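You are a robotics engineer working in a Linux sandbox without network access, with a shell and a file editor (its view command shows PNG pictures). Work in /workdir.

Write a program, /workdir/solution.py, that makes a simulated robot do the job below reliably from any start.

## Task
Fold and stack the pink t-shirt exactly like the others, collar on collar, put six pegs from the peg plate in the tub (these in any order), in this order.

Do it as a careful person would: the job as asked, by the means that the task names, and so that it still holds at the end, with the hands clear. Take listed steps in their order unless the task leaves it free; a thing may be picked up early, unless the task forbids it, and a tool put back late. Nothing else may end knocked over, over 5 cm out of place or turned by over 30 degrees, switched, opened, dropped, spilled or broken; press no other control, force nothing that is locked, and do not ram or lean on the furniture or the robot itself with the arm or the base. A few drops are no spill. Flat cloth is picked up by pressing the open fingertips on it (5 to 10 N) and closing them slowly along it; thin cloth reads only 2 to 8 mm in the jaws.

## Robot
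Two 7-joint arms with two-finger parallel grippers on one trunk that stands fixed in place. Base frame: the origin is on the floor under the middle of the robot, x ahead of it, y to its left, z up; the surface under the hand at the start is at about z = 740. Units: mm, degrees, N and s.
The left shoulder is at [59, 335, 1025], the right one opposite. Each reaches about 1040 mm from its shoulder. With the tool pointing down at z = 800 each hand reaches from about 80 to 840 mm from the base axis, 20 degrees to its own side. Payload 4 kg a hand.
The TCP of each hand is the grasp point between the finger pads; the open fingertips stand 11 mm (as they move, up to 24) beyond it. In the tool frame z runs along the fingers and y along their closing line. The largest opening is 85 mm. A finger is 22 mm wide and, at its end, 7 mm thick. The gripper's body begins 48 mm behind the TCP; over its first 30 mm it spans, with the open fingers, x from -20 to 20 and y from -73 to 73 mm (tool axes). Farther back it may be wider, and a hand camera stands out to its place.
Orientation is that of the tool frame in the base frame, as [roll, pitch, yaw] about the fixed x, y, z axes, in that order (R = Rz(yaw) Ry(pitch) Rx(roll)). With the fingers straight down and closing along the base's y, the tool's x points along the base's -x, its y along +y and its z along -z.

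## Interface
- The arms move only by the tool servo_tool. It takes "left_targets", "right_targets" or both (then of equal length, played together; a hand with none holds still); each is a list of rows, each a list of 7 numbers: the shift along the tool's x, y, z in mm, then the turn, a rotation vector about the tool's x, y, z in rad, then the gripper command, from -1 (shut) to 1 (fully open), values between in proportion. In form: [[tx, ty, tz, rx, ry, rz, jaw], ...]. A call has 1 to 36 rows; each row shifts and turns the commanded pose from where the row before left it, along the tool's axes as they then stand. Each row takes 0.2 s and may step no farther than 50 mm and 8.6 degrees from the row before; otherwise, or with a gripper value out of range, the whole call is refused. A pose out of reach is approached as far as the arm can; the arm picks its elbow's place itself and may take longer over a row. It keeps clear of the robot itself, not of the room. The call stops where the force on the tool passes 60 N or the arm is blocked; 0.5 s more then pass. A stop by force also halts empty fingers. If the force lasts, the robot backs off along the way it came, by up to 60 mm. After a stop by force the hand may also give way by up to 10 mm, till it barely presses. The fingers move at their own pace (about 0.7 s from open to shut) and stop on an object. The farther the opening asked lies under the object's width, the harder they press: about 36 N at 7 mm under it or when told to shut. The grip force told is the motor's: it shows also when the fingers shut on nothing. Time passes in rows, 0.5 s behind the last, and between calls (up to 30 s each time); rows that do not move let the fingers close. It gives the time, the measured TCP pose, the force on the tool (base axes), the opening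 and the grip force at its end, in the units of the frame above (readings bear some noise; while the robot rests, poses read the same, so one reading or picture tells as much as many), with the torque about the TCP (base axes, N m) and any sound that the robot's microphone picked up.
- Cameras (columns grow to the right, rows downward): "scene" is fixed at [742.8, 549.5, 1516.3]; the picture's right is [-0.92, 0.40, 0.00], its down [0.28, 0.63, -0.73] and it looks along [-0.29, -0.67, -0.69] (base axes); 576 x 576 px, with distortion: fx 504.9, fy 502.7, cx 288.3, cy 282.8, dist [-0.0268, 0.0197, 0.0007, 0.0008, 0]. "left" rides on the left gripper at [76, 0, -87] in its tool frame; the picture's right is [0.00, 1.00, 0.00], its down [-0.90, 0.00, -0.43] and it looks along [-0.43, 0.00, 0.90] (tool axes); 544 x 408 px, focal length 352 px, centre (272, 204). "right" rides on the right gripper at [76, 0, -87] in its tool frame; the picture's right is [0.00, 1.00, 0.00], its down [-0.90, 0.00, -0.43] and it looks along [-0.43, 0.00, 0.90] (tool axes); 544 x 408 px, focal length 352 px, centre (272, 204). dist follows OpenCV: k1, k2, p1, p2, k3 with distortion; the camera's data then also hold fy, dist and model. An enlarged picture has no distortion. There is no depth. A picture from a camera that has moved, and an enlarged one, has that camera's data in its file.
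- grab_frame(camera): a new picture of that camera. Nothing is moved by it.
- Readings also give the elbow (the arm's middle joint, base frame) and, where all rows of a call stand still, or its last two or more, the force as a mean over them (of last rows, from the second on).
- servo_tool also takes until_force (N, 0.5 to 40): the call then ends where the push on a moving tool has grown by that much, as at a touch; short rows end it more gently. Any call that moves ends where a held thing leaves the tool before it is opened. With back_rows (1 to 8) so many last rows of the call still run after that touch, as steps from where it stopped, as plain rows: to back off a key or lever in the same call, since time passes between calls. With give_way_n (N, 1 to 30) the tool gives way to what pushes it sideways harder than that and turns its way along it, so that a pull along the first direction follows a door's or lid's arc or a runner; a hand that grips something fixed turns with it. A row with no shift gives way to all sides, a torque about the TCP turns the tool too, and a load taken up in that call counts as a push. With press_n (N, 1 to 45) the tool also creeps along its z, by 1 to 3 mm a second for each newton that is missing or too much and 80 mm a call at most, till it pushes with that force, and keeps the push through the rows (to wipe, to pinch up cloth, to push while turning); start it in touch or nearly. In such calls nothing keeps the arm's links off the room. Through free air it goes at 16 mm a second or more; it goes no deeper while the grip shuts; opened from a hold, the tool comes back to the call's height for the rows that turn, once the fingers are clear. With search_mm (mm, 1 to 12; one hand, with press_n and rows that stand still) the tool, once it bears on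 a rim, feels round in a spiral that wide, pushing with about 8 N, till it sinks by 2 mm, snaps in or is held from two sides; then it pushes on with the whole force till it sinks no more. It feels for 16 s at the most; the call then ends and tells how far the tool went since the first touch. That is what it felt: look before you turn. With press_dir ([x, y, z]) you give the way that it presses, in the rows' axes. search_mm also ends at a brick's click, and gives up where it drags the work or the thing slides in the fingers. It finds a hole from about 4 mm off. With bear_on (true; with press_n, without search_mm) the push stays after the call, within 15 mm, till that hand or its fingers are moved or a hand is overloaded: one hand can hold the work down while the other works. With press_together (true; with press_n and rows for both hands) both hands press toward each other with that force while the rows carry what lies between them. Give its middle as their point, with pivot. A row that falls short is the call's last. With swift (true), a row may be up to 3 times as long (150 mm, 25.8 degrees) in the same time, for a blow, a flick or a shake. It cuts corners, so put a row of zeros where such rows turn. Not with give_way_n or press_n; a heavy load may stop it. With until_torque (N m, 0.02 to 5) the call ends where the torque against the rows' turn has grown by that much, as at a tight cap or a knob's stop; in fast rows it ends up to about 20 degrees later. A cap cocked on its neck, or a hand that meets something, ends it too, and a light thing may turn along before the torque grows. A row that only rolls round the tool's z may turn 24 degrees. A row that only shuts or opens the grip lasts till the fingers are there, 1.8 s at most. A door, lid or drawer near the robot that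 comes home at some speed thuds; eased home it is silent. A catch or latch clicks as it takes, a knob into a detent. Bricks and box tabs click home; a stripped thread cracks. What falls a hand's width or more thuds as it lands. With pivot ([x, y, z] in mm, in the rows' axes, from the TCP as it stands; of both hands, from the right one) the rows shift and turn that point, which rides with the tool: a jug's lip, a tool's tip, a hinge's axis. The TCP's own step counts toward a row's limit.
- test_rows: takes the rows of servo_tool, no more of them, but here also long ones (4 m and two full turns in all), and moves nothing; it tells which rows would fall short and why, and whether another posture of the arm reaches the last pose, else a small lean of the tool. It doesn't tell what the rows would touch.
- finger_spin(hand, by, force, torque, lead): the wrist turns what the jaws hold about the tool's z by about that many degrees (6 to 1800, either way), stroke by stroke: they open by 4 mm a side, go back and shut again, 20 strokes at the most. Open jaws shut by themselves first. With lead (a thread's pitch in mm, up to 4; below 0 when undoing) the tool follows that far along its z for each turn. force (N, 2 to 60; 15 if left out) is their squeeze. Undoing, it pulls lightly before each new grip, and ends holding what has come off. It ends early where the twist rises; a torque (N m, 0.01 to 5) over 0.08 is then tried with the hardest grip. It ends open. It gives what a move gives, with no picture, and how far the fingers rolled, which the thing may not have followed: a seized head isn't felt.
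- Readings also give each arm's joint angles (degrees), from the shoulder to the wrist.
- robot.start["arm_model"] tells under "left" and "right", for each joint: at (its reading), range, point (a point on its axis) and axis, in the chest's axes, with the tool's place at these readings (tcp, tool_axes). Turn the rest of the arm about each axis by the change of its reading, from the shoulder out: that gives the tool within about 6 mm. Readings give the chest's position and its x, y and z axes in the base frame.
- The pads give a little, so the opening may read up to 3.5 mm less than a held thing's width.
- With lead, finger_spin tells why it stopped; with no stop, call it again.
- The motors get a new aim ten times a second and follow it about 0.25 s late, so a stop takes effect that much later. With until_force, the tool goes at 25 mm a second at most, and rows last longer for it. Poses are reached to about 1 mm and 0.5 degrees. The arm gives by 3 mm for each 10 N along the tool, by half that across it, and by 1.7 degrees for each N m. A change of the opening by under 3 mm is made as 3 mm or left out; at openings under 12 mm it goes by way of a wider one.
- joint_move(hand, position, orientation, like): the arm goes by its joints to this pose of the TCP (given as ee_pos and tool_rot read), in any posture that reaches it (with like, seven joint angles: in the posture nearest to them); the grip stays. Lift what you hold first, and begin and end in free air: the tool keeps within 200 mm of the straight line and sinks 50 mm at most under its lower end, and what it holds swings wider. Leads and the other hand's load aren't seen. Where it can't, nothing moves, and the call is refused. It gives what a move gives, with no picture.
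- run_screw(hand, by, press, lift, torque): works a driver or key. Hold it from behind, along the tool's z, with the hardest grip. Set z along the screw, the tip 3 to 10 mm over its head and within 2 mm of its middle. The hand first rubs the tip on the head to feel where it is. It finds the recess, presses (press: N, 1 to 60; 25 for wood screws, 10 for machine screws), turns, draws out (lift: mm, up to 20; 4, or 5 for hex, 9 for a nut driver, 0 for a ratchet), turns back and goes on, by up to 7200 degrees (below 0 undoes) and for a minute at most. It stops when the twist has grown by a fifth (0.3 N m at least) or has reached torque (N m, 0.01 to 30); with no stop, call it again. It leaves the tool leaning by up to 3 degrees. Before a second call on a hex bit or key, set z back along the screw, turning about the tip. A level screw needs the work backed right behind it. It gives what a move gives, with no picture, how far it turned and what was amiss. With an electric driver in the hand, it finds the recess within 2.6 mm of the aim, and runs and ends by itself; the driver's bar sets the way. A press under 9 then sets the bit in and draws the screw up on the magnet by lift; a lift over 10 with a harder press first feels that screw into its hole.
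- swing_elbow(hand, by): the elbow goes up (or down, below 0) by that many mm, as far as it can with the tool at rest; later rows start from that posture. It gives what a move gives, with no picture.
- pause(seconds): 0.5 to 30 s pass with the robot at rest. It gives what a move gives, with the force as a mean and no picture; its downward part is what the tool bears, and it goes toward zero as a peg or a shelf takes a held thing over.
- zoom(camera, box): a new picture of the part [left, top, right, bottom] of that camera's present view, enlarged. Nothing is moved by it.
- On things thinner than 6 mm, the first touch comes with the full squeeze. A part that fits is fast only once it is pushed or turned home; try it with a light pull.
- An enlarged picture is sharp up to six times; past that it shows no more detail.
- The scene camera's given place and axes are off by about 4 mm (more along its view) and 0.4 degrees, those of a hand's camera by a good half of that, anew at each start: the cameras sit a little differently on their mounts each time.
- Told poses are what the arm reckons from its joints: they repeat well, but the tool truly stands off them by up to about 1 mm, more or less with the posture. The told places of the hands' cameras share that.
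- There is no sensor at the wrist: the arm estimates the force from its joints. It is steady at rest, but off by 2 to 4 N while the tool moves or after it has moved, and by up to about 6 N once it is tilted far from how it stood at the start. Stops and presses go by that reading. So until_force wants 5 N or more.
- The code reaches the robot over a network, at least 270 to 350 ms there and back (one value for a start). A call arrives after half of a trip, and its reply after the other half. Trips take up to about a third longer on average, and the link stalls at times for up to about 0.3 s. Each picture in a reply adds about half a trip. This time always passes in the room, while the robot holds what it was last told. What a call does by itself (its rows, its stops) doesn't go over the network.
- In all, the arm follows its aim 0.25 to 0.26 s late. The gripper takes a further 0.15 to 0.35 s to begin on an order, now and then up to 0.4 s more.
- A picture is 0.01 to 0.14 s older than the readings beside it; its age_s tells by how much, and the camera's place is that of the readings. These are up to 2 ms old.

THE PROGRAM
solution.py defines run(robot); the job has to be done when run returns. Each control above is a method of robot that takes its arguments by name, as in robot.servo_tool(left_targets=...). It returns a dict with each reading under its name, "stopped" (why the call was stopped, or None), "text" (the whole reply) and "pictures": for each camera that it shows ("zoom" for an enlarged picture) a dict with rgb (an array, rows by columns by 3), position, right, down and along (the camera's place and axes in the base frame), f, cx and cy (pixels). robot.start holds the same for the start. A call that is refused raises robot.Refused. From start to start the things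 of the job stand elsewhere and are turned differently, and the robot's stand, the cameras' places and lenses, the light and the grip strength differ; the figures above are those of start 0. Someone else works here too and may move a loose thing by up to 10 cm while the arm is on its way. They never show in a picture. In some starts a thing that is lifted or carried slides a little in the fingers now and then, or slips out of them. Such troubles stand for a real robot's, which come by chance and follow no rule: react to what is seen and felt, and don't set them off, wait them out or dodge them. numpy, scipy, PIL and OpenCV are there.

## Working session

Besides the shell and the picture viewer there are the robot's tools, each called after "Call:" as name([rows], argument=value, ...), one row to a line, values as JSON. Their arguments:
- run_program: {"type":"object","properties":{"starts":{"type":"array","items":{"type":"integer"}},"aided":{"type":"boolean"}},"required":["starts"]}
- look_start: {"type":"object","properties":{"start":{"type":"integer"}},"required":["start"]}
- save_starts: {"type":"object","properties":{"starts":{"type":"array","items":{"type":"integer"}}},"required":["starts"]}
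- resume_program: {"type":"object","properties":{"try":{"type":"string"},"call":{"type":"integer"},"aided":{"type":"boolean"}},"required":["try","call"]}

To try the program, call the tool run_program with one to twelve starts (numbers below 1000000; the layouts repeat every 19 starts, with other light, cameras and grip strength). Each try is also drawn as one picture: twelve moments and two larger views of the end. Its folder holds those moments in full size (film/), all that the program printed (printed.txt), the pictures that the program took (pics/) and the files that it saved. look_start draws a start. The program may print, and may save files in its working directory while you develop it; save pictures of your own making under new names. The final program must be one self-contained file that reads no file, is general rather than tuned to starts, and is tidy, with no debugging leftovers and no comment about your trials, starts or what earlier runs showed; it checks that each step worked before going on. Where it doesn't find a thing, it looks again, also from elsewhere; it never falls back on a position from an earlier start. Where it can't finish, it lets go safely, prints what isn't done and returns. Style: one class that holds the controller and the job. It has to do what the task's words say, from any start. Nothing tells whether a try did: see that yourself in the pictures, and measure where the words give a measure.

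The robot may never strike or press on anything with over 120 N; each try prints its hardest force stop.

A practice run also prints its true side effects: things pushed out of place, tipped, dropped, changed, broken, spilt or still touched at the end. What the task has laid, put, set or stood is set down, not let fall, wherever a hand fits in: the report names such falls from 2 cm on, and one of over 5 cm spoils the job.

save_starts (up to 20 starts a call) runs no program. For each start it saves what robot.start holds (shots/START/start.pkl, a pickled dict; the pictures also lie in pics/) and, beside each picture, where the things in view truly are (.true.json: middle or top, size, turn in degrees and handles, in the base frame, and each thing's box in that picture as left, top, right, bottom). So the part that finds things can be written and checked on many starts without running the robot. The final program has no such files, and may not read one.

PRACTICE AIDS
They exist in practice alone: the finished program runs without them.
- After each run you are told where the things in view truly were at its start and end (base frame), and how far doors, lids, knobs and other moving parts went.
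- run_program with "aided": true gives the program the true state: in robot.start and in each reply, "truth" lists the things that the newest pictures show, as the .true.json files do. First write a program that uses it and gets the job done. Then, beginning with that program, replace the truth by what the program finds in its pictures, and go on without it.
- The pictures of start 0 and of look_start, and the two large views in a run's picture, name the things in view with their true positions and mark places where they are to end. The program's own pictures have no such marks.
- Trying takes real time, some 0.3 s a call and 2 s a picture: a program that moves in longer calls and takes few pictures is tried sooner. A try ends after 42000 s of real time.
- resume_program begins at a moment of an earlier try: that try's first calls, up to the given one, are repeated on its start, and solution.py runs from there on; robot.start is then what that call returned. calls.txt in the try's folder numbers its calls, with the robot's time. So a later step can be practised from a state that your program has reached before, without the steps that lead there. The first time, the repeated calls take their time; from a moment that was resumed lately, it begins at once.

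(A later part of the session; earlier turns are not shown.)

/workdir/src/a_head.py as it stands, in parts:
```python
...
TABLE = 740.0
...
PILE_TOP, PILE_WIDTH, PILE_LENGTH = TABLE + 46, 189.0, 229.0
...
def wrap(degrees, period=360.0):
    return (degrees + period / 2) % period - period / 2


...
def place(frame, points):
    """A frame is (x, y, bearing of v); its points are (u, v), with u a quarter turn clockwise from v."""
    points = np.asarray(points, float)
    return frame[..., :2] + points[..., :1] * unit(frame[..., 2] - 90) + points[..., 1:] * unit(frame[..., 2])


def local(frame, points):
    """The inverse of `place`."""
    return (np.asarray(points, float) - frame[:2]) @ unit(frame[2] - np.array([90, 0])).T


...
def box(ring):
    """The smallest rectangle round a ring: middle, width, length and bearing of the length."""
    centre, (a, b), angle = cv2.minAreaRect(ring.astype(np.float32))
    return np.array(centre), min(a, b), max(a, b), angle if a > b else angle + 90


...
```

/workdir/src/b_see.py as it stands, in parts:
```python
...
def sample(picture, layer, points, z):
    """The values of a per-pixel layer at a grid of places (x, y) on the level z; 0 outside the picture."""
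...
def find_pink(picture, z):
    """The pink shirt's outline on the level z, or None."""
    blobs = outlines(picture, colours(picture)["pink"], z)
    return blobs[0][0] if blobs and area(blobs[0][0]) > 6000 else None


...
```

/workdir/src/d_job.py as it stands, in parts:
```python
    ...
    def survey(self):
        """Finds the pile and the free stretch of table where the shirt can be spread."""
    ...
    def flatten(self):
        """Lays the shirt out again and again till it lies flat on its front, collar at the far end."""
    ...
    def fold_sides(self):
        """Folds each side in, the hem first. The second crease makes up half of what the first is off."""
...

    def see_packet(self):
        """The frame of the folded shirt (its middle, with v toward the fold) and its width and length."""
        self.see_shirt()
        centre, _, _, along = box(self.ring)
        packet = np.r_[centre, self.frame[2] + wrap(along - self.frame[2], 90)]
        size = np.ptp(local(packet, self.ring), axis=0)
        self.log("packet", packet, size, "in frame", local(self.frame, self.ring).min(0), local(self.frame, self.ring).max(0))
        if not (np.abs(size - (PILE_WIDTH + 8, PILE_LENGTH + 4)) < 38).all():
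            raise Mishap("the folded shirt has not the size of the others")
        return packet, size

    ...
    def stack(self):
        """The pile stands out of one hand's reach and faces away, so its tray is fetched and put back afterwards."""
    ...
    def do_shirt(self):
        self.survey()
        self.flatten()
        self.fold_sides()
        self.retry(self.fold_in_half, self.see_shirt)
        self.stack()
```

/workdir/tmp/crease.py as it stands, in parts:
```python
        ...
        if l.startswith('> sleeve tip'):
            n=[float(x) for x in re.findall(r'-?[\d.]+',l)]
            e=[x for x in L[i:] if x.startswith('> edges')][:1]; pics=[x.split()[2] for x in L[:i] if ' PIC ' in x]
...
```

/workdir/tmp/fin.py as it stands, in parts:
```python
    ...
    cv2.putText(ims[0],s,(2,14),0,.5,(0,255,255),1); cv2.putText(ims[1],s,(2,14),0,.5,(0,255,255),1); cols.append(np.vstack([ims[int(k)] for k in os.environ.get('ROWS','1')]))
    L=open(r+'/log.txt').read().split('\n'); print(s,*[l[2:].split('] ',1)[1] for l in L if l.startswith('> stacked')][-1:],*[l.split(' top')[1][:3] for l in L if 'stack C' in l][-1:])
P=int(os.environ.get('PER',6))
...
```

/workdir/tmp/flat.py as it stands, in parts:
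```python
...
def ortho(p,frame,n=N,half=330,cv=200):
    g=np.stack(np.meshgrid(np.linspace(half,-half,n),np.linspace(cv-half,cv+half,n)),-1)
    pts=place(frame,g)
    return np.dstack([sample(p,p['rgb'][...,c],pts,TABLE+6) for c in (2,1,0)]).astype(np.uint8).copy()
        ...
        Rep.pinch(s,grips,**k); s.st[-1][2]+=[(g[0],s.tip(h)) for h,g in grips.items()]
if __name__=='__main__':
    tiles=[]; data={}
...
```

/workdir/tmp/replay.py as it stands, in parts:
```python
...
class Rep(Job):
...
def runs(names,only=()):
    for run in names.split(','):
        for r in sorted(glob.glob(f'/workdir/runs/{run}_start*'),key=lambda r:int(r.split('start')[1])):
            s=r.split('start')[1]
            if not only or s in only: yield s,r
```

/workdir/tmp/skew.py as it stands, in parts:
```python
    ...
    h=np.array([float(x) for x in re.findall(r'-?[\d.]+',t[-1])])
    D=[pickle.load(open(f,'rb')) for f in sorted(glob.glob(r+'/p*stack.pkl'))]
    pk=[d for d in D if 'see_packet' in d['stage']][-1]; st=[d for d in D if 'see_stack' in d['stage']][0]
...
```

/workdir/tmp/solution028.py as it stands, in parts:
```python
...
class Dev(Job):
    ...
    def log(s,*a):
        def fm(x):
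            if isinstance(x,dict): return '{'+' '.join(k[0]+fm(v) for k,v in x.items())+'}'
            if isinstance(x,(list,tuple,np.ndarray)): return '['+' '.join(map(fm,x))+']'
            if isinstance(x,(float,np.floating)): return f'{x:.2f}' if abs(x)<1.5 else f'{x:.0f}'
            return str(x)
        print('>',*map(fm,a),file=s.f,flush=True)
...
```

View /workdir/tmp/v.png

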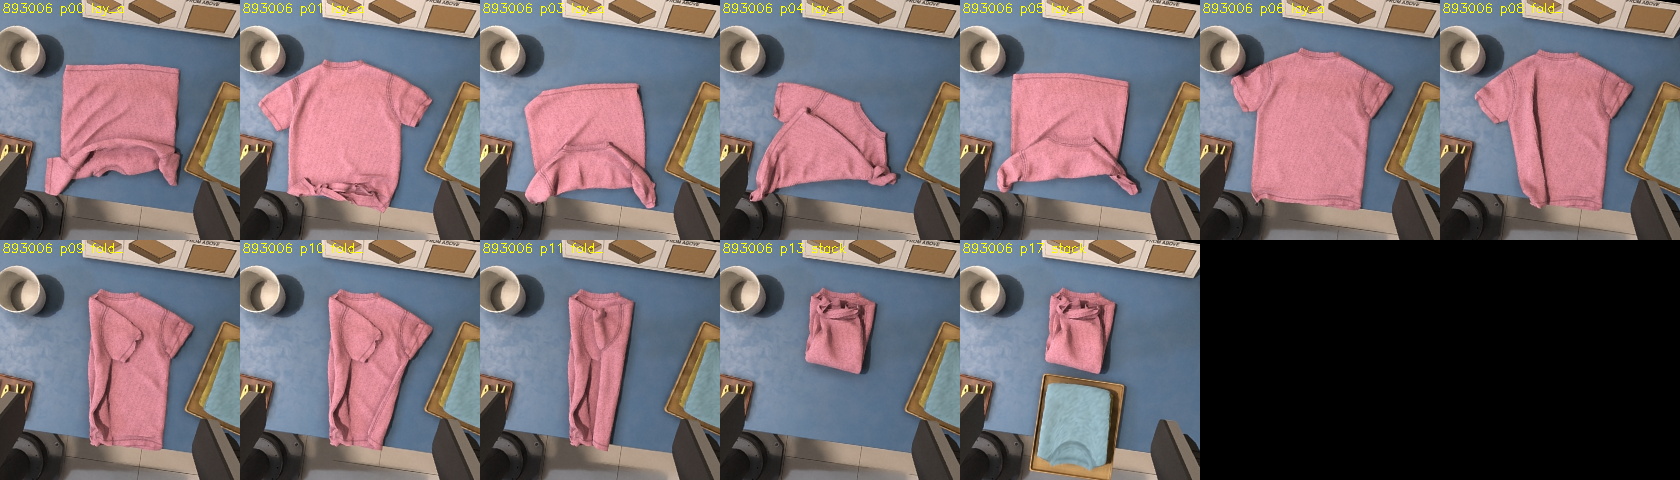

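View /workdir/runs/040_start893006/film.png

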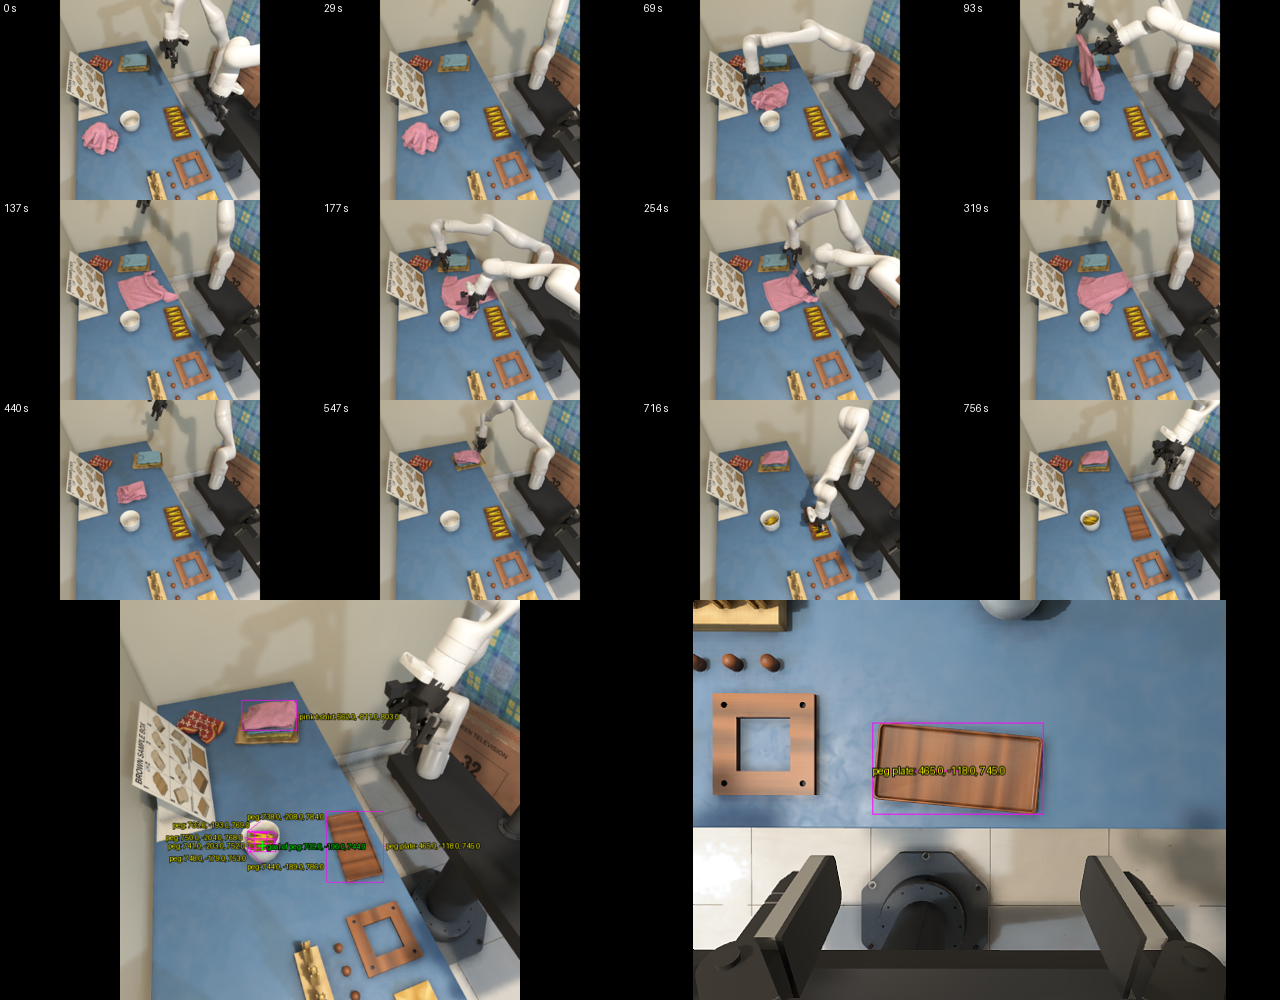

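```bash
cd /workdir; cat tmp/fin2.py; ls runs/040_start893006 | head -50; grep -n "stack\|transfer" runs/040_start893006/log.txt | grep PIC
```

```text
# fin2.py RUN [starts]: judge runs of the final file from pics/
import sys,glob,os; sys.path.insert(0,'/workdir')
from mm import *
from vis import loadpic
import job as J
run=sys.argv[1]; cols=[]; N=int(os.environ.get('N',300))
for r in sorted(glob.glob(f'runs/{run}_start*'),key=lambda r:int(r.split('start')[1])):
    s=r.split('start')[1]
    if sys.argv[2:] and s not in sys.argv[2:]: continue
    piles=[]; stacks=[]; flat=[]
    for f in sorted(glob.glob(r+'/pics/*.json')):
        if 'scene' in f or '/000_' in f or 'true' in f: continue
        p=loadpic(f[:-5]); p={k:(np.array(v) if isinstance(v,list) else v) for k,v in p.items()}
        fr,whole=J.find_pile(p)
        if fr is not None and whole:
            t=J.find_tray(p,fr)
            if t is not None and p['position'][2]<1330: piles.append((fr,t,f)); stacks=[]
            continue
        ring=J.find_pink(p,J.PILE_TOP+18)
        if ring is not None and piles:
            c,w,l,a=J.box(ring)
            for turn in (piles[0][1][2],):
                t=J.find_tray(p,np.r_[c,turn])
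                if t is not None and J.norm(t[:2]-c)<60 and abs(J.wrap(t[2]-turn))<40 and p['position'][2]<1400: stacks.append((p,t,ring,f)); break
    if not stacks: print(s,'no stack'); continue
    fr,t0,_=piles[-1]; p,t,ring,f=stacks[-1]
    pile=np.r_[J.place(t,J.local(t0,fr[:2])),fr[2]+t[2]-t0[2]]
    o=J.local(pile,ring); b=np.array([-o.min(0),o.max(0)])-(J.PILE_WIDTH/2,J.PILE_LENGTH/2)
    home=piles[0][1]
    print(s,f[-14:-5],'beyond sides',b[:,0].round(),'fold/collar',b[:,1].round(),'size',np.ptp(o,axis=0).round(),'turn',round(J.wrap(J.box(ring)[3]-pile[2],90)),'tray off',np.r_[t[:2]-home[:2],J.wrap(t[2]-home[2])].round(),'pile in tray',J.local(piles[0][1],piles[0][0][:2]).round(),J.local(t0,fr[:2]).round())
    im=fortho(p,pile+[0,0,180],-160,160,-160,160,.5,804); cv2.rectangle(im,(131,91),(509,549),(0,255,0),1); im=cv2.resize(im,(N,N),interpolation=cv2.INTER_AREA)
    cv2.putText(im,s,(2,14),0,.5,(0,255,255),1); cols.append(im)
P=int(os.environ.get('PER',4))
while len(cols)%P and len(cols)>P: cols.append(cols[0]*0)
cv2.imwrite('tmp/v.png',np.vstack([np.hstack(cols[i:i+P]) for i in range(0,len(cols),P)]))
calls.txt
film
film.png
log.txt
p00_lay_anew.pkl
p01_lay_anew.pkl
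p02_dev.pkl
p03_lay_anew.pkl
p04_lay_anew.pkl
p05_lay_anew.pkl
p06_lay_anew.pkl
p07_dev.pkl
p08_fold_hem_corner.pkl
p09_fold_sleeve.pkl
p10_fold_hem_corner.pkl
p11_fold_sleeve.pkl
p12_stack.pkl
p13_stack.pkl
p14_stack.pkl
p15_stack.pkl
p16_stack.pkl
p17_stack.pkl
p18_stack.pkl
p19_stack.pkl
p20_stack.pkl
p21_stack.pkl
p22_do_pegs.pkl
p23_do_pegs.pkl
p24_do_pegs.pkl
p25_do_pegs.pkl
p26_do_pegs.pkl
p27_do_pegs.pkl
p28_do_pegs.pkl
p29_do_pegs.pkl
p30_do_pegs.pkl
p31_do_pegs.pkl
p32_do_pegs.pkl
p33_do_pegs.pkl
p34_do_pegs.pkl
p35_do_pegs.pkl
p36_do_pegs.pkl
pics
printed.txt
solution.py
150:104 PIC p12_stack 
153:107 PIC p13_stack 
166:117 PIC p14_stack 
178:128 PIC p15_stack 
189:138 PIC p16_stack 
192:141 PIC p17_stack 
205:150 PIC p18_stack 
217:160 PIC p19_stack 
231:172 PIC p20_stack 
243:182 PIC p21_stack 
```

```bash
cd /workdir; N=480 python3 tmp/fin2.py 040
```

```text
893006 270_right beyond sides [-12.  14.] fold/collar [9. 2.] size [192. 241.] turn -12 tray off [-3.  3. -1.] pile in tray [ 4. -7.] [ 6. -9.]
```

View /workdir/tmp/v.png

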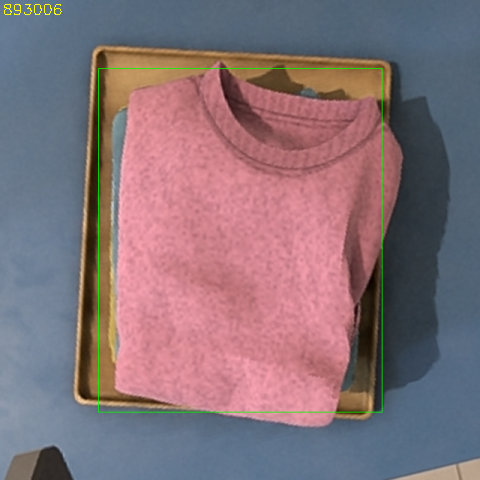

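```bash
cd /workdir; sed -n 85,150p runs/040_start893006/log.txt | grep '^>' | cut -c1-170; sed -n 192,206p runs/040_start893006/log.txt | cut -c1-200; cat > tmp/big.py <<'EOF'
import sys; sys.path.insert(0,'/workdir'); sys.path.insert(0,'/workdir/tmp')
from flat import *
T=[]
for n in sys.argv[2:]:
    d=pickle.load(open(glob.glob(f'runs/{sys.argv[1]}/p{int(n):02d}_*.pkl')[0],'rb')); p={k:(np.array(v) if isinstance(v,list) else v) for k,v in d['pic'].items()}
    im=ortho(p,d['frame'],n=540,half=270,cv=220)
    for u in (-88,0,88): cv2.line(im,(270-u,0),(270-u,539),(0,255,0),1)
    T.append(im)
while len(T)%3: T.append(T[0]*0)
cv2.imwrite('tmp/v.png',np.vstack([np.hstack(T[i:i+3]) for i in range(0,len(T),3)]))
EOF
python3 tmp/big.py 040_start893006 7 8 9 10 11 13
```

```text
> fit [-31 -7 -5] 8 5 4 hem 390 65
> touch {r[62 0.00 0.00]} 6
> hem tip [145 433] -28 held 128 404
> track [-3 1.17 0.61]
> edges [153 223 202 106 81]
> touch {r[-2 0.00 -0.00]} 1.06
> sleeve tip [224 150] held 193 156 line 88
> track [0.56 -2 -0.29]
> edges [86 76 73 64 55]
> touch {r[-32 0.00 -0.00]} 8
> hem tip [-147 429] 58 held -120 409
> track [-0.80 0.38 -0.06]
> edges [181 197 152 126 105]
> touch {r[9 8 1.26]} 7
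> sleeve tip [-207 95] held -176 96 line 95
> track [-0.03 -0.84 -0.15]
> edges [93 90 83 76 65]
> touch {l[-87 2 -30] r[-87 0.00 -0.00]} 22
> half left 51 411 86 0
> half right -55 419 78 0
141 PIC p17_stack 
> packet [680 -461 180] [181 222] in frame [-98 2] [83 229]
> touch {l[-80 8 -47] r[-90 0.00 -0.00]} 47
142 2047 t503.2 se stack.transfer.pinch_end.pinch |l 596 -380 844 F 0 -1 0 o46.4 J 36 -33 1 44 |r 590 -517 846 F 1 0 2 o46.0 J -4 30 -25 -52 
143 2058 t506.5 se stack.transfer.pinch_end.pinch |l 596 -380 782 F -2 0 1 o46.4 J 35 -34 1 47 |r 590 -517 783 F 1 0 2 o46.0 J -4 28 -27 -50 
144 2116 t510.5 se stack.transfer.pinch_end.pinch |l 598 -379 765 F 1 -1 6 o6.0 J 35 -35 1 48 |r 596 -517 771 F 2 1 15 o8.0 J -5 27 -28 -50 
> transfer [[60 84] [-57 89]] turn 3
145 2191 t516.6 se stack.transfer       |l 248 -421 1051 F -1 -1 -2 o5.2 J 72 -7 9 -6 |r 252 -551 1058 F 0 0 1 o7.6 J -8 39 2 -41 
146 2257 t521.0 se stack.transfer       |l 504 -400 819 F -3 0 0 o4.8 J 32 -57 1 49 |r 517 -539 820 F 0 0 4 o7.6 J -6 32 -12 -57 
> laid {l[-77 -17 -56] r[-87 -35 -2]}
147 2286 t524.0 se stack.transfer.leave_sta.let_go |l 524 -394 891 F 0 0 -2 o24.0 J 29 -59 -1 49 |r 539 -544 891 F 0 0 1 o23.6 J -8 32 -12 -56 
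148 2287 t525.8 se stack.see_stack.alone |l 524 -394 918 F -1 1 0 o24.0 J 30 -59 -1 47 |r 539 -544 918 F 1 0 2 o23.6 J -7 33 -12 -56 
149 2290 t531.2 se stack.see_stack.alone |l 425 258 1158 F -1 -2 0 o84.8 J -10 -22 3 -14 |r 357 -487 1114 F 1 1 2 o84.8 J -12 23 -10 39 
150 PIC p18_stack 
> tray moved [-0.07 1.04 0.30]
```

View /workdir/tmp/v.png

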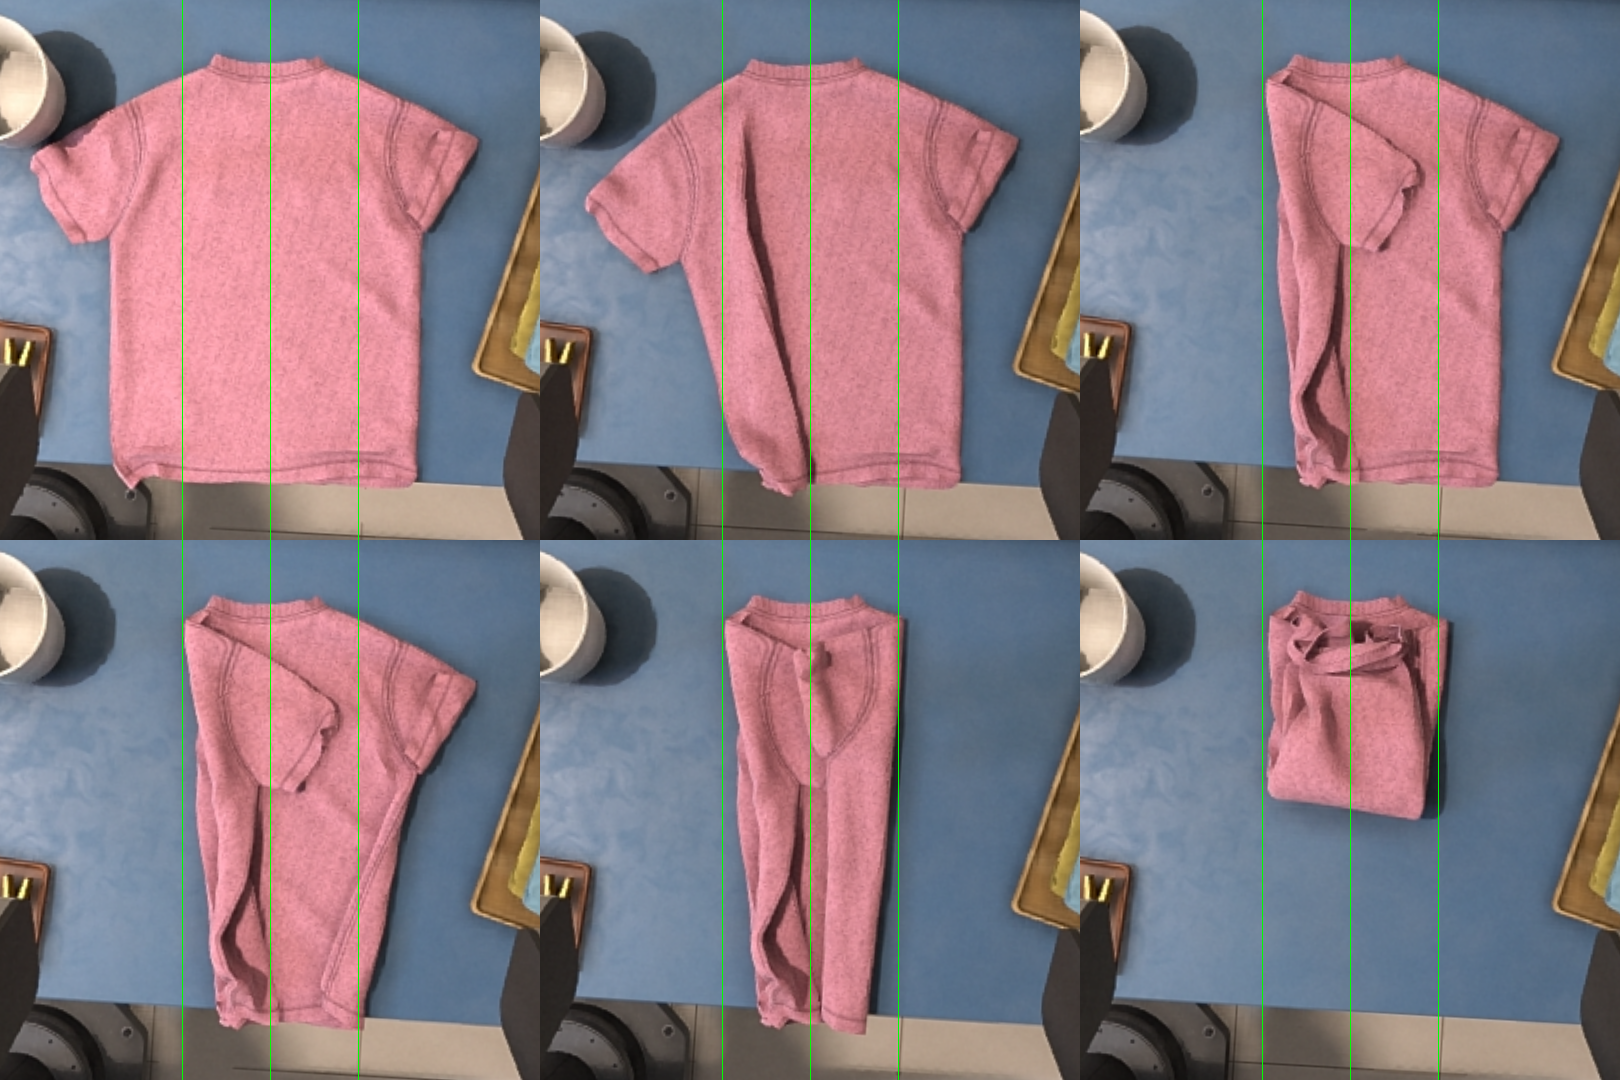

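```bash
cd /workdir; ls -d runs/03[1-9]*/pics 2>/dev/null | wc -l; for r in runs/031_start342 runs/035_start361 runs/036_start382 runs/038_start1717; do ls $r $r/pics 2>/dev/null | head -12 | tr '\n' ' '; echo; done; N=320 python3 tmp/fin2.py 038
```

```text
24
runs/031_start342: calls.txt film.png printed.txt solution.py 
runs/035_start361: calls.txt film.png printed.txt solution.py 
runs/036_start382: calls.txt film.png printed.txt solution.py 
runs/038_start1717: calls.txt film film.png pics printed.txt solution.py  runs/038_start1717/pics: 000_left.json 000_left.png 000_right.json 
1717 162_right beyond sides [ 7. -8.] fold/collar [ 3. 11.] size [187. 243.] turn 4 tray off [ 1. -5.  0.] pile in tray [ 5. -7.] [ 5. -4.]
4768 163_right beyond sides [  3. -12.] fold/collar [2. 0.] size [180. 231.] turn 2 tray off [ 1.  4. -0.] pile in tray [ 4. -6.] [ 4. -6.]
14774 211_right beyond sides [4. 1.] fold/collar [9. 3.] size [194. 240.] turn 2 tray off [ 5.  1. -0.] pile in tray [ 4. -8.] [ 4. -7.]
19016 169_right beyond sides [-1. -0.] fold/collar [-2. 14.] size [187. 241.] turn -2 tray off [-0.  5. -0.] pile in tray [ 4. -5.] [ 4. -5.]
58904 163_right beyond sides [ -0. -10.] fold/collar [-3. 10.] size [179. 236.] turn -2 tray off [-0.  3.  0.] pile in tray [ 5. -5.] [ 4. -4.]
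97851 168_right beyond sides [ -3. -10.] fold/collar [11.  3.] size [176. 244.] turn 0 tray off [ 1. -3. -1.] pile in tray [ 4. -7.] [ 4. -6.]
228022 167_right beyond sides [5. 4.] fold/collar [ 17. -16.] size [198. 230.] turn -2 tray off [ 5.  1. -0.] pile in tray [ 6. -7.] [ 3. -7.]
380225 167_right beyond sides [ 7. -4.] fold/collar [11.  2.] size [192. 241.] turn 3 tray off [ 5.  0. -1.] pile in tray [ 4. -8.] [ 4. -7.]
503513 170_right beyond sides [ 5. -0.] fold/collar [2. 5.] size [194. 235.] turn 0 tray off [ 6. -4.  0.] pile in tray [ 4. -6.] [ 5. -5.]
633337 164_right beyond sides [2. 4.] fold/collar [ 6. -7.] size [195. 228.] turn 3 tray off [-1.  2.  1.] pile in tray [ 3. -6.] [ 5. -6.]
779071 165_right beyond sides [ 6. -3.] fold/collar [ 15. -11.] size [192. 232.] turn 1 tray off [ 7. -3. -0.] pile in tray [ 5. -7.] [ 4. -7.]
893006 no stack
```

View /workdir/tmp/v.png

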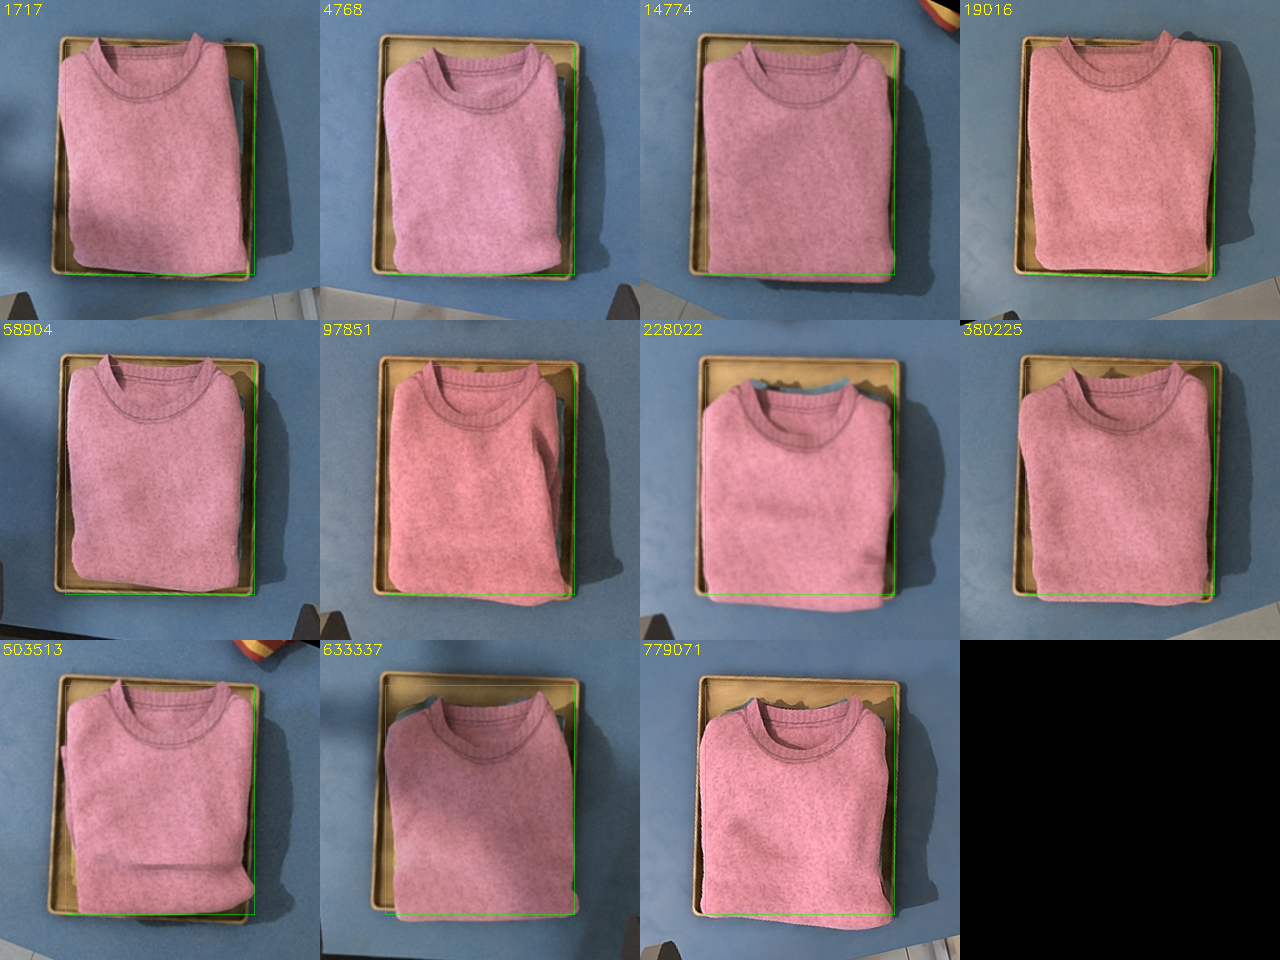

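```bash
cd /workdir; cat > tmp/edges.py <<'EOF'
import sys; sys.path.insert(0,'/workdir'); sys.path.insert(0,'/workdir/tmp')
from flat import *
import re
for r in sorted(glob.glob('runs/02[058]_start*')+glob.glob('runs/040*')):
    if not os.path.exists(r+'/log.txt'): continue
    L=[l.strip() for l in open(r+'/log.txt') if re.match('> (edges|hem tip|packet)',l)]
    print(r[5:].replace('start',''),' '.join(l.replace('> edges','').replace('> hem tip','H').split(' held')[0].split('in frame')[-1] for l in L[:7]))
class G(Rep):
    def see_shirt(s):
        Rep.see_shirt(s)
    def picture(s,hand):
        if sys._getframe(1).f_code.co_name=='flatten': return s.lastpic
        s.lastpic=Rep.picture(s,hand); return s.lastpic
for st,r in runs('038'):
    j=G(r)
    try: j.survey(); j.flatten(); j.fold_sides()
    except (Stop,Mishap) as e: pass
    print(st,round(j.front),np.round(place(j.frame,(150,437))[0]-j.front),*[('H%s %d'%(np.round(l[1]).astype(int),l[2]) if l[0]=='hem tip' else np.round(l[1]).astype(int)) for l in j.L if l[0] in('edges','hem tip')])
EOF
python3 tmp/edges.py
```

```text
020_228 H [140 428] -31  [154 225 195 130 84]  [100 96 91 98 128] H [-158 429] 50  [173 229 190 109 86]  [82 86 86 88 82]  [-104 2] [116 219]
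020_229 H [150 436] -38  [179 241 196 121 89]  [90 89 87 87 86] H [-153 426] 52  [181 189 155 120 95]  [91 91 88 86 76]  [-103 1.07] [95 221]
020_230 H [145 424] -54  [181 243 196 117 87]  [86 81 80 75 67] H [-152 424] 60  [182 246 202 134 107]  [101 95 90 85 75]  [-102 10] [85 221]
020_232 H [142 433] -35  [173 241 199 116 80]  [94 92 87 81 75] H [-157 424] 62  [181 243 201 118 93]  [97 96 93 93 89]  [-108 2] [93 229]
020_233 H [152 428] -46  [173 232 193 113 91]  [89 89 85 82 78] H [-145 430] 37  [167 218 169 132 104]  [102 98 90 82 66]  [-109 13] [88 229]
020_234 H [133 379] -34  [170 235 192 124 84]  [88 87 84 80 72] H [-155 428] 59  [181 240 197 121 97]  [105 102 101 103 97]  [-106 2] [103 237]
020_235 H [144 420] -58  [168 232 200 103 81]  [80 83 82 78 77] H [-160 431] 55  [180 241 198 127 108]  [103 102 101 102 105]  [-111 8] [89 231]
020_238 H [141 421] -31  [172 241 201 133 99]  [98 93 88 85 86] H [-152 428] 65  [174 220 197 118 91]  [87 86 84 82 77]  [-98 10] [100 235]
020_239 H [153 404] -37  [159 189 148 104 83]  [81 85 85 81 78] H [-151 405] 77  [164 225 189 117 95]  [93 96 96 95 90]  [-102 9] [93 234]
020_243 H [150 421] -60  [162 223 196 103 84]  [81 84 84 83 81] H [-152 433] 41  [157 232 199 126 90]  [99 93 91 96 99]  [-101 -0.14] [94 213]
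020_253 H [151 404] -56  [151 202 183 98 85]  [86 90 94 94 84] H [-153 419] 69  [166 231 190 112 91]  [92 92 89 89 89]  [-99 -5] [95 216]
020_258 H [143 416] -38  [162 222 192 102 84]  [84 85 84 82 80] H [-142 426] 58  [195 191 155 131 103]  [94 88 82 74 58]  [-101 0.58] [90 217]
025_266 H [151 418] -49  [155 191 151 99 80]  [89 91 89 83 76] H [-157 431] 47  [169 233 192 121 100]  [101 100 98 97 94]  [-106 -3] [90 225]
025_268 H [150 429] -45  [165 233 190 102 79]  [88 87 87 85 81] H [-136 432] 39  [188 225 191 153 120]  [82 82 79 76 67]  [-89 -5] [89 222]
025_272 H [128 403] -60  [160 194 173 123 89]  [111 99 85 82 81] H [-158 420] 57  [162 185 155 113 87]  [80 81 82 83 83]  [-92 8] [110 236]
025_276 H [153 435] -32  [160 220 184 89 79]  [85 88 88 87 80] H [-151 429] 62  [174 221 189 123 101]  [83 81 81 80 71]  [-92 4] [88 221]
025_277 H [151 410] -36  [176 186 142 112 88]  [84 82 80 76 68] H [-157 418] 87  [168 232 200 118 96]  [91 91 89 87 94]  [-100 -0.51] [88 226]
025_281 H [158 417] -64  [164 231 193 101 90]  [91 93 92 97 90] H [-158 433] 52  [169 234 196 116 93]  [87 89 89 87 90]  [-97 0.84] [105 234]
025_289 H [150 425] -49  [168 231 191 107 83]  [92 93 90 88 79] H [-141 431] 48  [196 243 199 144 103]  [85 82 76 72 61]  [-81 3] [93 242]
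025_291 H [140 390] -47  [165 180 133 101 77]  [86 84 85 82 75] H [-163 401] 60  [171 237 195 119 98]  [96 95 95 97 95]  [-100 -3] [84 234]
025_293 H [143 424] -53  [182 186 151 122 92]  [89 86 80 78 76] H [-156 431] 56  [184 234 202 125 99]  [96 94 95 95 95]  [-104 7] [89 240]
025_296 H [153 432] -32  [180 223 180 112 87]  [82 83 82 79 78] H [-152 442] 53  [176 204 171 127 104]  [97 94 93 88 87]  [-103 -0.31] [87 229]
025_297 H [143 400] -64  [152 195 144 96 92]  [88 91 95 94 100] H [-159 422] 52  [179 244 203 123 93]  [89 86 84 86 88]  [-95 4] [93 231]
025_302 H [150 397] -50  [149 207 196 104 89]  [85 90 93 95 88] H [-152 429] 60  [166 230 196 120 97]  [86 88 86 85 80]  [-92 0.46] [103 218]
028_305 H [141 427] -52  [174 239 197 119 92]  [83 87 88 85 83] H [-161 417] 54  [175 232 193 119 94]  [89 88 85 82 75]
028_307 H [150 433] -41  [178 237 200 114 87]  [89 90 90 86 84] H [-159 432] 47  [165 222 180 114 94]  [78 84 85 84 82]  [-91 7] [95 226]
028_309 H [155 431] -49  [158 227 194 99 83]  [85 88 89 90 83] H [-152 400] 63  [152 223 193 99 81]  [78 84 84 84 81]  [-86 -4] [102 232]
028_310 H [152 435] -33  [173 231 191 119 90]  [92 91 87 80 75] H [-158 423] 57  [171 225 196 116 91]  [88 87 88 90 84]  [-100 4] [91 232]
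028_311 H [152 433] -42  [168 231 197 108 82]  [84 84 80 83 79] H [-150 432] 45  [187 240 203 129 99]  [96 93 91 89 81]  [-99 5] [84 227]
028_313 H [154 409] -60  [165 198 131 99 79]  [80 82 82 78 74] H [-153 431] 50  [191 240 197 130 104]  [98 92 89 85 75]  [-94 -1.29] [84 226]
028_315 H [143 430] -23  [172 235 193 115 82]  [86 85 85 77 69] H [-157 430] 58  [158 232 200 116 94]  [91 90 87 89 89]  [-98 9] [87 233]
028_316 H [148 427] -53  [171 233 195 100 86]  [91 88 87 84 85] H [-159 422] 58  [148 211 178 112 90]  [91 92 90 87 81]  [-93 8] [93 237]
028_321 H [154 433] -44  [152 221 183 99 77]  [87 91 91 88 77] H [-160 428] 53  [162 223 192 108 92]  [84 86 89 90 90]  [-93 1.14] [96 227]
028_322 H [141 433] -35  [181 240 199 117 81]  [79 77 72 69 71] H [-138 426] 60  [184 240 197 130 109]  [94 93 91 89 86]  [-100 1.23] [79 236]
028_329 H [146 422] -51  [149 218 184 97 82]  [84 89 91 92 81] H [-165 422] 65  [154 229 202 101 87]  [85 86 87 92 87]  [-94 -4] [96 217]
028_334 H [157 421] -60  [158 223 184 98 86]  [95 99 100 98 87] H [-146 424] 56  [164 222 188 118 88]  [79 76 74 70 63]  [-83 -2] [101 227]
040_893006 H [145 433] -28  [153 223 202 106 81]  [86 76 73 64 55] H [-147 429] 58  [181 197 152 126 105]  [93 90 83 76 65]  [-99 2] [83 229]
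1717 236 -23.0 H[147 416] -62 [159 224 192  99  83] [79 86 88 87 81] H[-152  425] 50 [193 245 203 133 100] [91 88 81 76 65]
4768 284 1.0 H[139 429] -25 [178 199 189 116  84] [80 77 72 65 53] H[-162  428] 57 [166 229 194 121  95] [90 91 93 90 86]
14774 284 -7.0 H[152 439] -23 [168 231 193 109  86] [85 87 88 86 82] H[-159  427] 62 [173 228 185 116 101] [91 90 93 95 92]
19016 240 11.0 H[149 432] -40 [182 244 200 121  92] [94 92 88 84 80] H[-153  426] 56 [171 232 188 118  96] [85 84 84 87 85]
58904 188 -1.0 H[149 427] -53 [159 224 187 101  85] [87 90 92 90 82] H[-151  426] 43 [175 227 198 131  99] [85 81 75 71 57]
97851 240 -23.0 H[145 430] -49 [170 224 183 108  88] [85 85 84 79 73] H[-155  428] 48 [180 240 203 130  89] [94 93 89 90 86]
228022 288 18.0 H[149 429] -49 [186 195 152 120  90] [94 89 85 77 65] H[-160  423] 60 [170 222 186 116  91] [96 96 92 90 88]
380225 240 22.0 H[147 435] -36 [175 200 156 115  83] [90 87 84 79 76] H[-158  426] 45 [173 223 194 118  87] [91 90 91 90 86]
503513 240 22.0 H[154 433] -44 [167 233 196  99  81] [83 78 79 77 76] H[-154  427] 50 [181 240 198 124 104] [95 95 94 96 95]
633337 188 -2.0 H[152 427] -39 [154 186 129  80  75] [74 77 83 80 75] H[-153  429] 55 [178 240 197 128  98] [101  99  96  97  93]
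779071 284 28.0 H[141 434] -37 [176 236 197 122  99] [96 91 87 85 78] H[-163  430] 51 [157 221 185 113  97] [89 91 98 99 97]
893006 380 516.0
```

```bash
cd /workdir; cat > tmp/collar.py <<'EOF'
import sys; sys.path.insert(0,'/workdir'); sys.path.insert(0,'/workdir/tmp')
from flat import *
import re
def neck(p,pile,z=804):
    """u of the neckline arc's middle in the pile frame, and v of its bottom"""
    fr=np.r_[place(pile,(0,PILE_LENGTH/2)),pile[2]+180]
    u,v=np.meshgrid(np.arange(-44,45,2.0),np.arange(20,110.)); shade=np.log(p['rgb'][...,1]+4.)
    sh=np.arange(-50,51,1.); arcs=np.array([sample(p,shade,place(fr,np.dstack([u+s,v-.0125*u**2])),z) for s in sh])
    val=np.minimum(ndimage.gaussian_filter(arcs,(0,2.5,2),order=(0,2,0),mode='nearest'),.008).mean(2)
    i,k=np.unravel_index(np.argmax(val[:,15:75]),val[:,15:75].shape); return -sh[i],35+k
class G(Rep):
    def picture(s,hand):
        if sys._getframe(1).f_code.co_name=='flatten' and s.old: return s.lastpic
        s.lastpic=Rep.picture(s,hand); return s.lastpic
    def see_packet(s):
        s.pk=Rep.see_packet(s); s.pring=s.ring; return s.pk
    def check_stack(s): raise Stop
def report(st,frame,packet,ring,p,pile):
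    o=local(frame,ring); sh=o[o[:,1]<110,0]; fo=o[o[:,1]>o[:,1].max()-60,0]
    fl=[o[np.abs(o[:,0]-(fo.max()+fo.min())/2-u)<8,1].max() for u in(-55,55)]
    print(st,'packet-frame %.1f'%wrap(packet[2]-frame[2]),'shoulder mid %.0f fold mid %.0f'%((sh.max()+sh.min())/2,(fo.max()+fo.min())/2),'fold skew %.1f'%np.degrees((fl[0]-fl[1])/110),'neck in packet %.0f'%local(packet,frame[:2])[0],'neck on pile',neck(p,pile))
if __name__=='__main__':
  for run in sys.argv[1:]:
    for st,r in runs(run):
        if os.path.exists(r+'/log.txt'):
            fs=sorted(glob.glob(r+'/p*stack.pkl'))
            if not fs: continue
            D=[pickle.load(open(f,'rb')) for f in fs]
            pk=[d for d in D if 'see_packet' in d['stage']]; ss=[d for d in D if 'see_stack' in d['stage']]
            L=[l for l in open(r+'/log.txt') if l.startswith('> stacked')]
            if not(pk and ss and L): continue
            P=lambda d:{k:(np.array(v) if isinstance(v,list) else v) for k,v in d['pic'].items()}
            ring=find_pink(P(pk[-1]),TABLE+6); fr=pk[-1]['frame']; c,_,_,al=box(ring)
            pile=np.array(re.findall(r'-?[\d.]+',L[0])[:3],float)
            report(run+'_'+st,fr,np.r_[c,fr[2]+wrap(al-fr[2],90)],ring,P(ss[-1]),pile); continue
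        j=G(r); j.old=run<'040'
        try: j.do_shirt()
        except Stop: 
            if hasattr(j,'pk'): report(run+'_'+st,j.frame,j.pk[0],j.pring,j.lastpic,j.pile)
        except Mishap as e: print(st,e)
EOF
python3 tmp/collar.py 040 038 028 025 2>&1 | sed 's/np.[a-z]*64//g'
```

```text
040_893006 packet-frame -3.2 shoulder mid -7 fold mid 1 fold skew 9.2 neck in packet 9 neck on pile ((39.0), (50))
038_1717 packet-frame -4.2 shoulder mid -5 fold mid 5 fold skew -1.1 neck in packet 9 neck on pile ((-18.0), (55))
038_4768 packet-frame 1.3 shoulder mid -4 fold mid -8 fold skew -0.6 neck in packet 2 neck on pile ((1.0), (68))
038_14774 packet-frame -1.6 shoulder mid -5 fold mid -1 fold skew -0.9 neck in packet 7 neck on pile ((1.0), (63))
038_19016 packet-frame 3.9 shoulder mid 6 fold mid -2 fold skew -2.5 neck in packet -11 neck on pile ((-6.0), (44))
038_58904 packet-frame -1.8 shoulder mid 3 fold mid 8 fold skew -3.5 neck in packet -1 neck on pile ((-7.0), (56))
038_97851 packet-frame 1.2 shoulder mid -6 fold mid -7 fold skew -2.3 neck in packet 2 neck on pile ((-5.0), (64))
038_228022 packet-frame 0.7 shoulder mid 1 fold mid -3 fold skew -1.4 neck in packet -2 neck on pile ((1.0), (85))
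038_380225 packet-frame 0.5 shoulder mid -2 fold mid -3 fold skew 0.3 neck in packet 1 neck on pile ((1.0), (68))
038_503513 packet-frame 1.1 shoulder mid -2 fold mid -5 fold skew 0.6 neck in packet 2 neck on pile ((9.0), (64))
038_633337 packet-frame -5.5 shoulder mid -13 fold mid 1 fold skew 4.4 neck in packet 16 neck on pile ((4.0), (75))
038_779071 packet-frame -1.6 shoulder mid 2 fold mid 3 fold skew -3.0 neck in packet 3 neck on pile ((-0.0), (77))
028_307 packet-frame 2.4 shoulder mid 5 fold mid 1 fold skew -4.4 neck in packet -9 neck on pile ((3.0), (74))
028_309 packet-frame -6.6 shoulder mid 3 fold mid 10 fold skew 6.2 neck in packet 12 neck on pile ((2.0), (64))
028_310 packet-frame 3.2 shoulder mid 1 fold mid -7 fold skew -1.9 neck in packet -4 neck on pile ((6.0), (58))
028_311 packet-frame 0.2 shoulder mid -7 fold mid -7 fold skew -1.8 neck in packet 6 neck on pile ((6.0), (56))
028_313 packet-frame 0.2 shoulder mid -6 fold mid -6 fold skew -3.2 neck in packet 5 neck on pile ((8.0), (67))
028_315 packet-frame 0.6 shoulder mid -3 fold mid -6 fold skew -1.6 neck in packet 3 neck on pile ((-12.0), (54))
028_316 packet-frame 1.2 shoulder mid 1 fold mid -3 fold skew 0.5 neck in packet -3 neck on pile ((-4.0), (57))
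028_321 packet-frame 2.6 shoulder mid 2 fold mid 1 fold skew -2.5 neck in packet -10 neck on pile ((-3.0), (65))
028_322 packet-frame 2.2 shoulder mid -9 fold mid -13 fold skew -3.5 neck in packet 5 neck on pile ((-11.0), (47))
028_329 packet-frame -2.4 shoulder mid 2 fold mid 1 fold skew 0.4 neck in packet 6 neck on pile ((-1.0), (53))
028_334 packet-frame 0.2 shoulder mid 10 fold mid 9 fold skew 1.2 neck in packet -9 neck on pile ((2.0), (44))
025_266 packet-frame 2.1 shoulder mid -5 fold mid -9 fold skew -0.4 neck in packet 2 neck on pile ((13.0), (46))
025_268 packet-frame 2.5 shoulder mid 3 fold mid -2 fold skew -2.5 neck in packet -6 neck on pile ((-0.0), (49))
025_276 packet-frame 0.1 shoulder mid -1 fold mid -2 fold skew -2.1 neck in packet 2 neck on pile ((-6.0), (57))
025_277 packet-frame 2.3 shoulder mid -1 fold mid -7 fold skew -2.6 neck in packet -1 neck on pile ((4.0), (45))
025_281 packet-frame -1.8 shoulder mid 0 fold mid 4 fold skew -0.7 neck in packet 2 neck on pile ((-20.0), (35))
025_289 packet-frame -0.2 shoulder mid 6 fold mid 6 fold skew -5.3 neck in packet -6 neck on pile ((-17.0), (38))
025_291 packet-frame 0.8 shoulder mid -7 fold mid -9 fold skew -9.7 neck in packet 6 neck on pile ((-31.0), (51))
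025_293 packet-frame 3.4 shoulder mid -4 fold mid -12 fold skew -7.9 neck in packet -1 neck on pile ((-37.0), (52))
025_296 packet-frame -0.9 shoulder mid -11 fold mid -7 fold skew -0.0 neck in packet 10 neck on pile ((-2.0), (44))
025_297 packet-frame 0.3 shoulder mid -2 fold mid -2 fold skew -7.6 neck in packet 1 neck on pile ((-21.0), (54))
025_302 packet-frame -0.4 shoulder mid 3 fold mid 6 fold skew -1.4 neck in packet -5 neck on pile ((23.0), (75))
```

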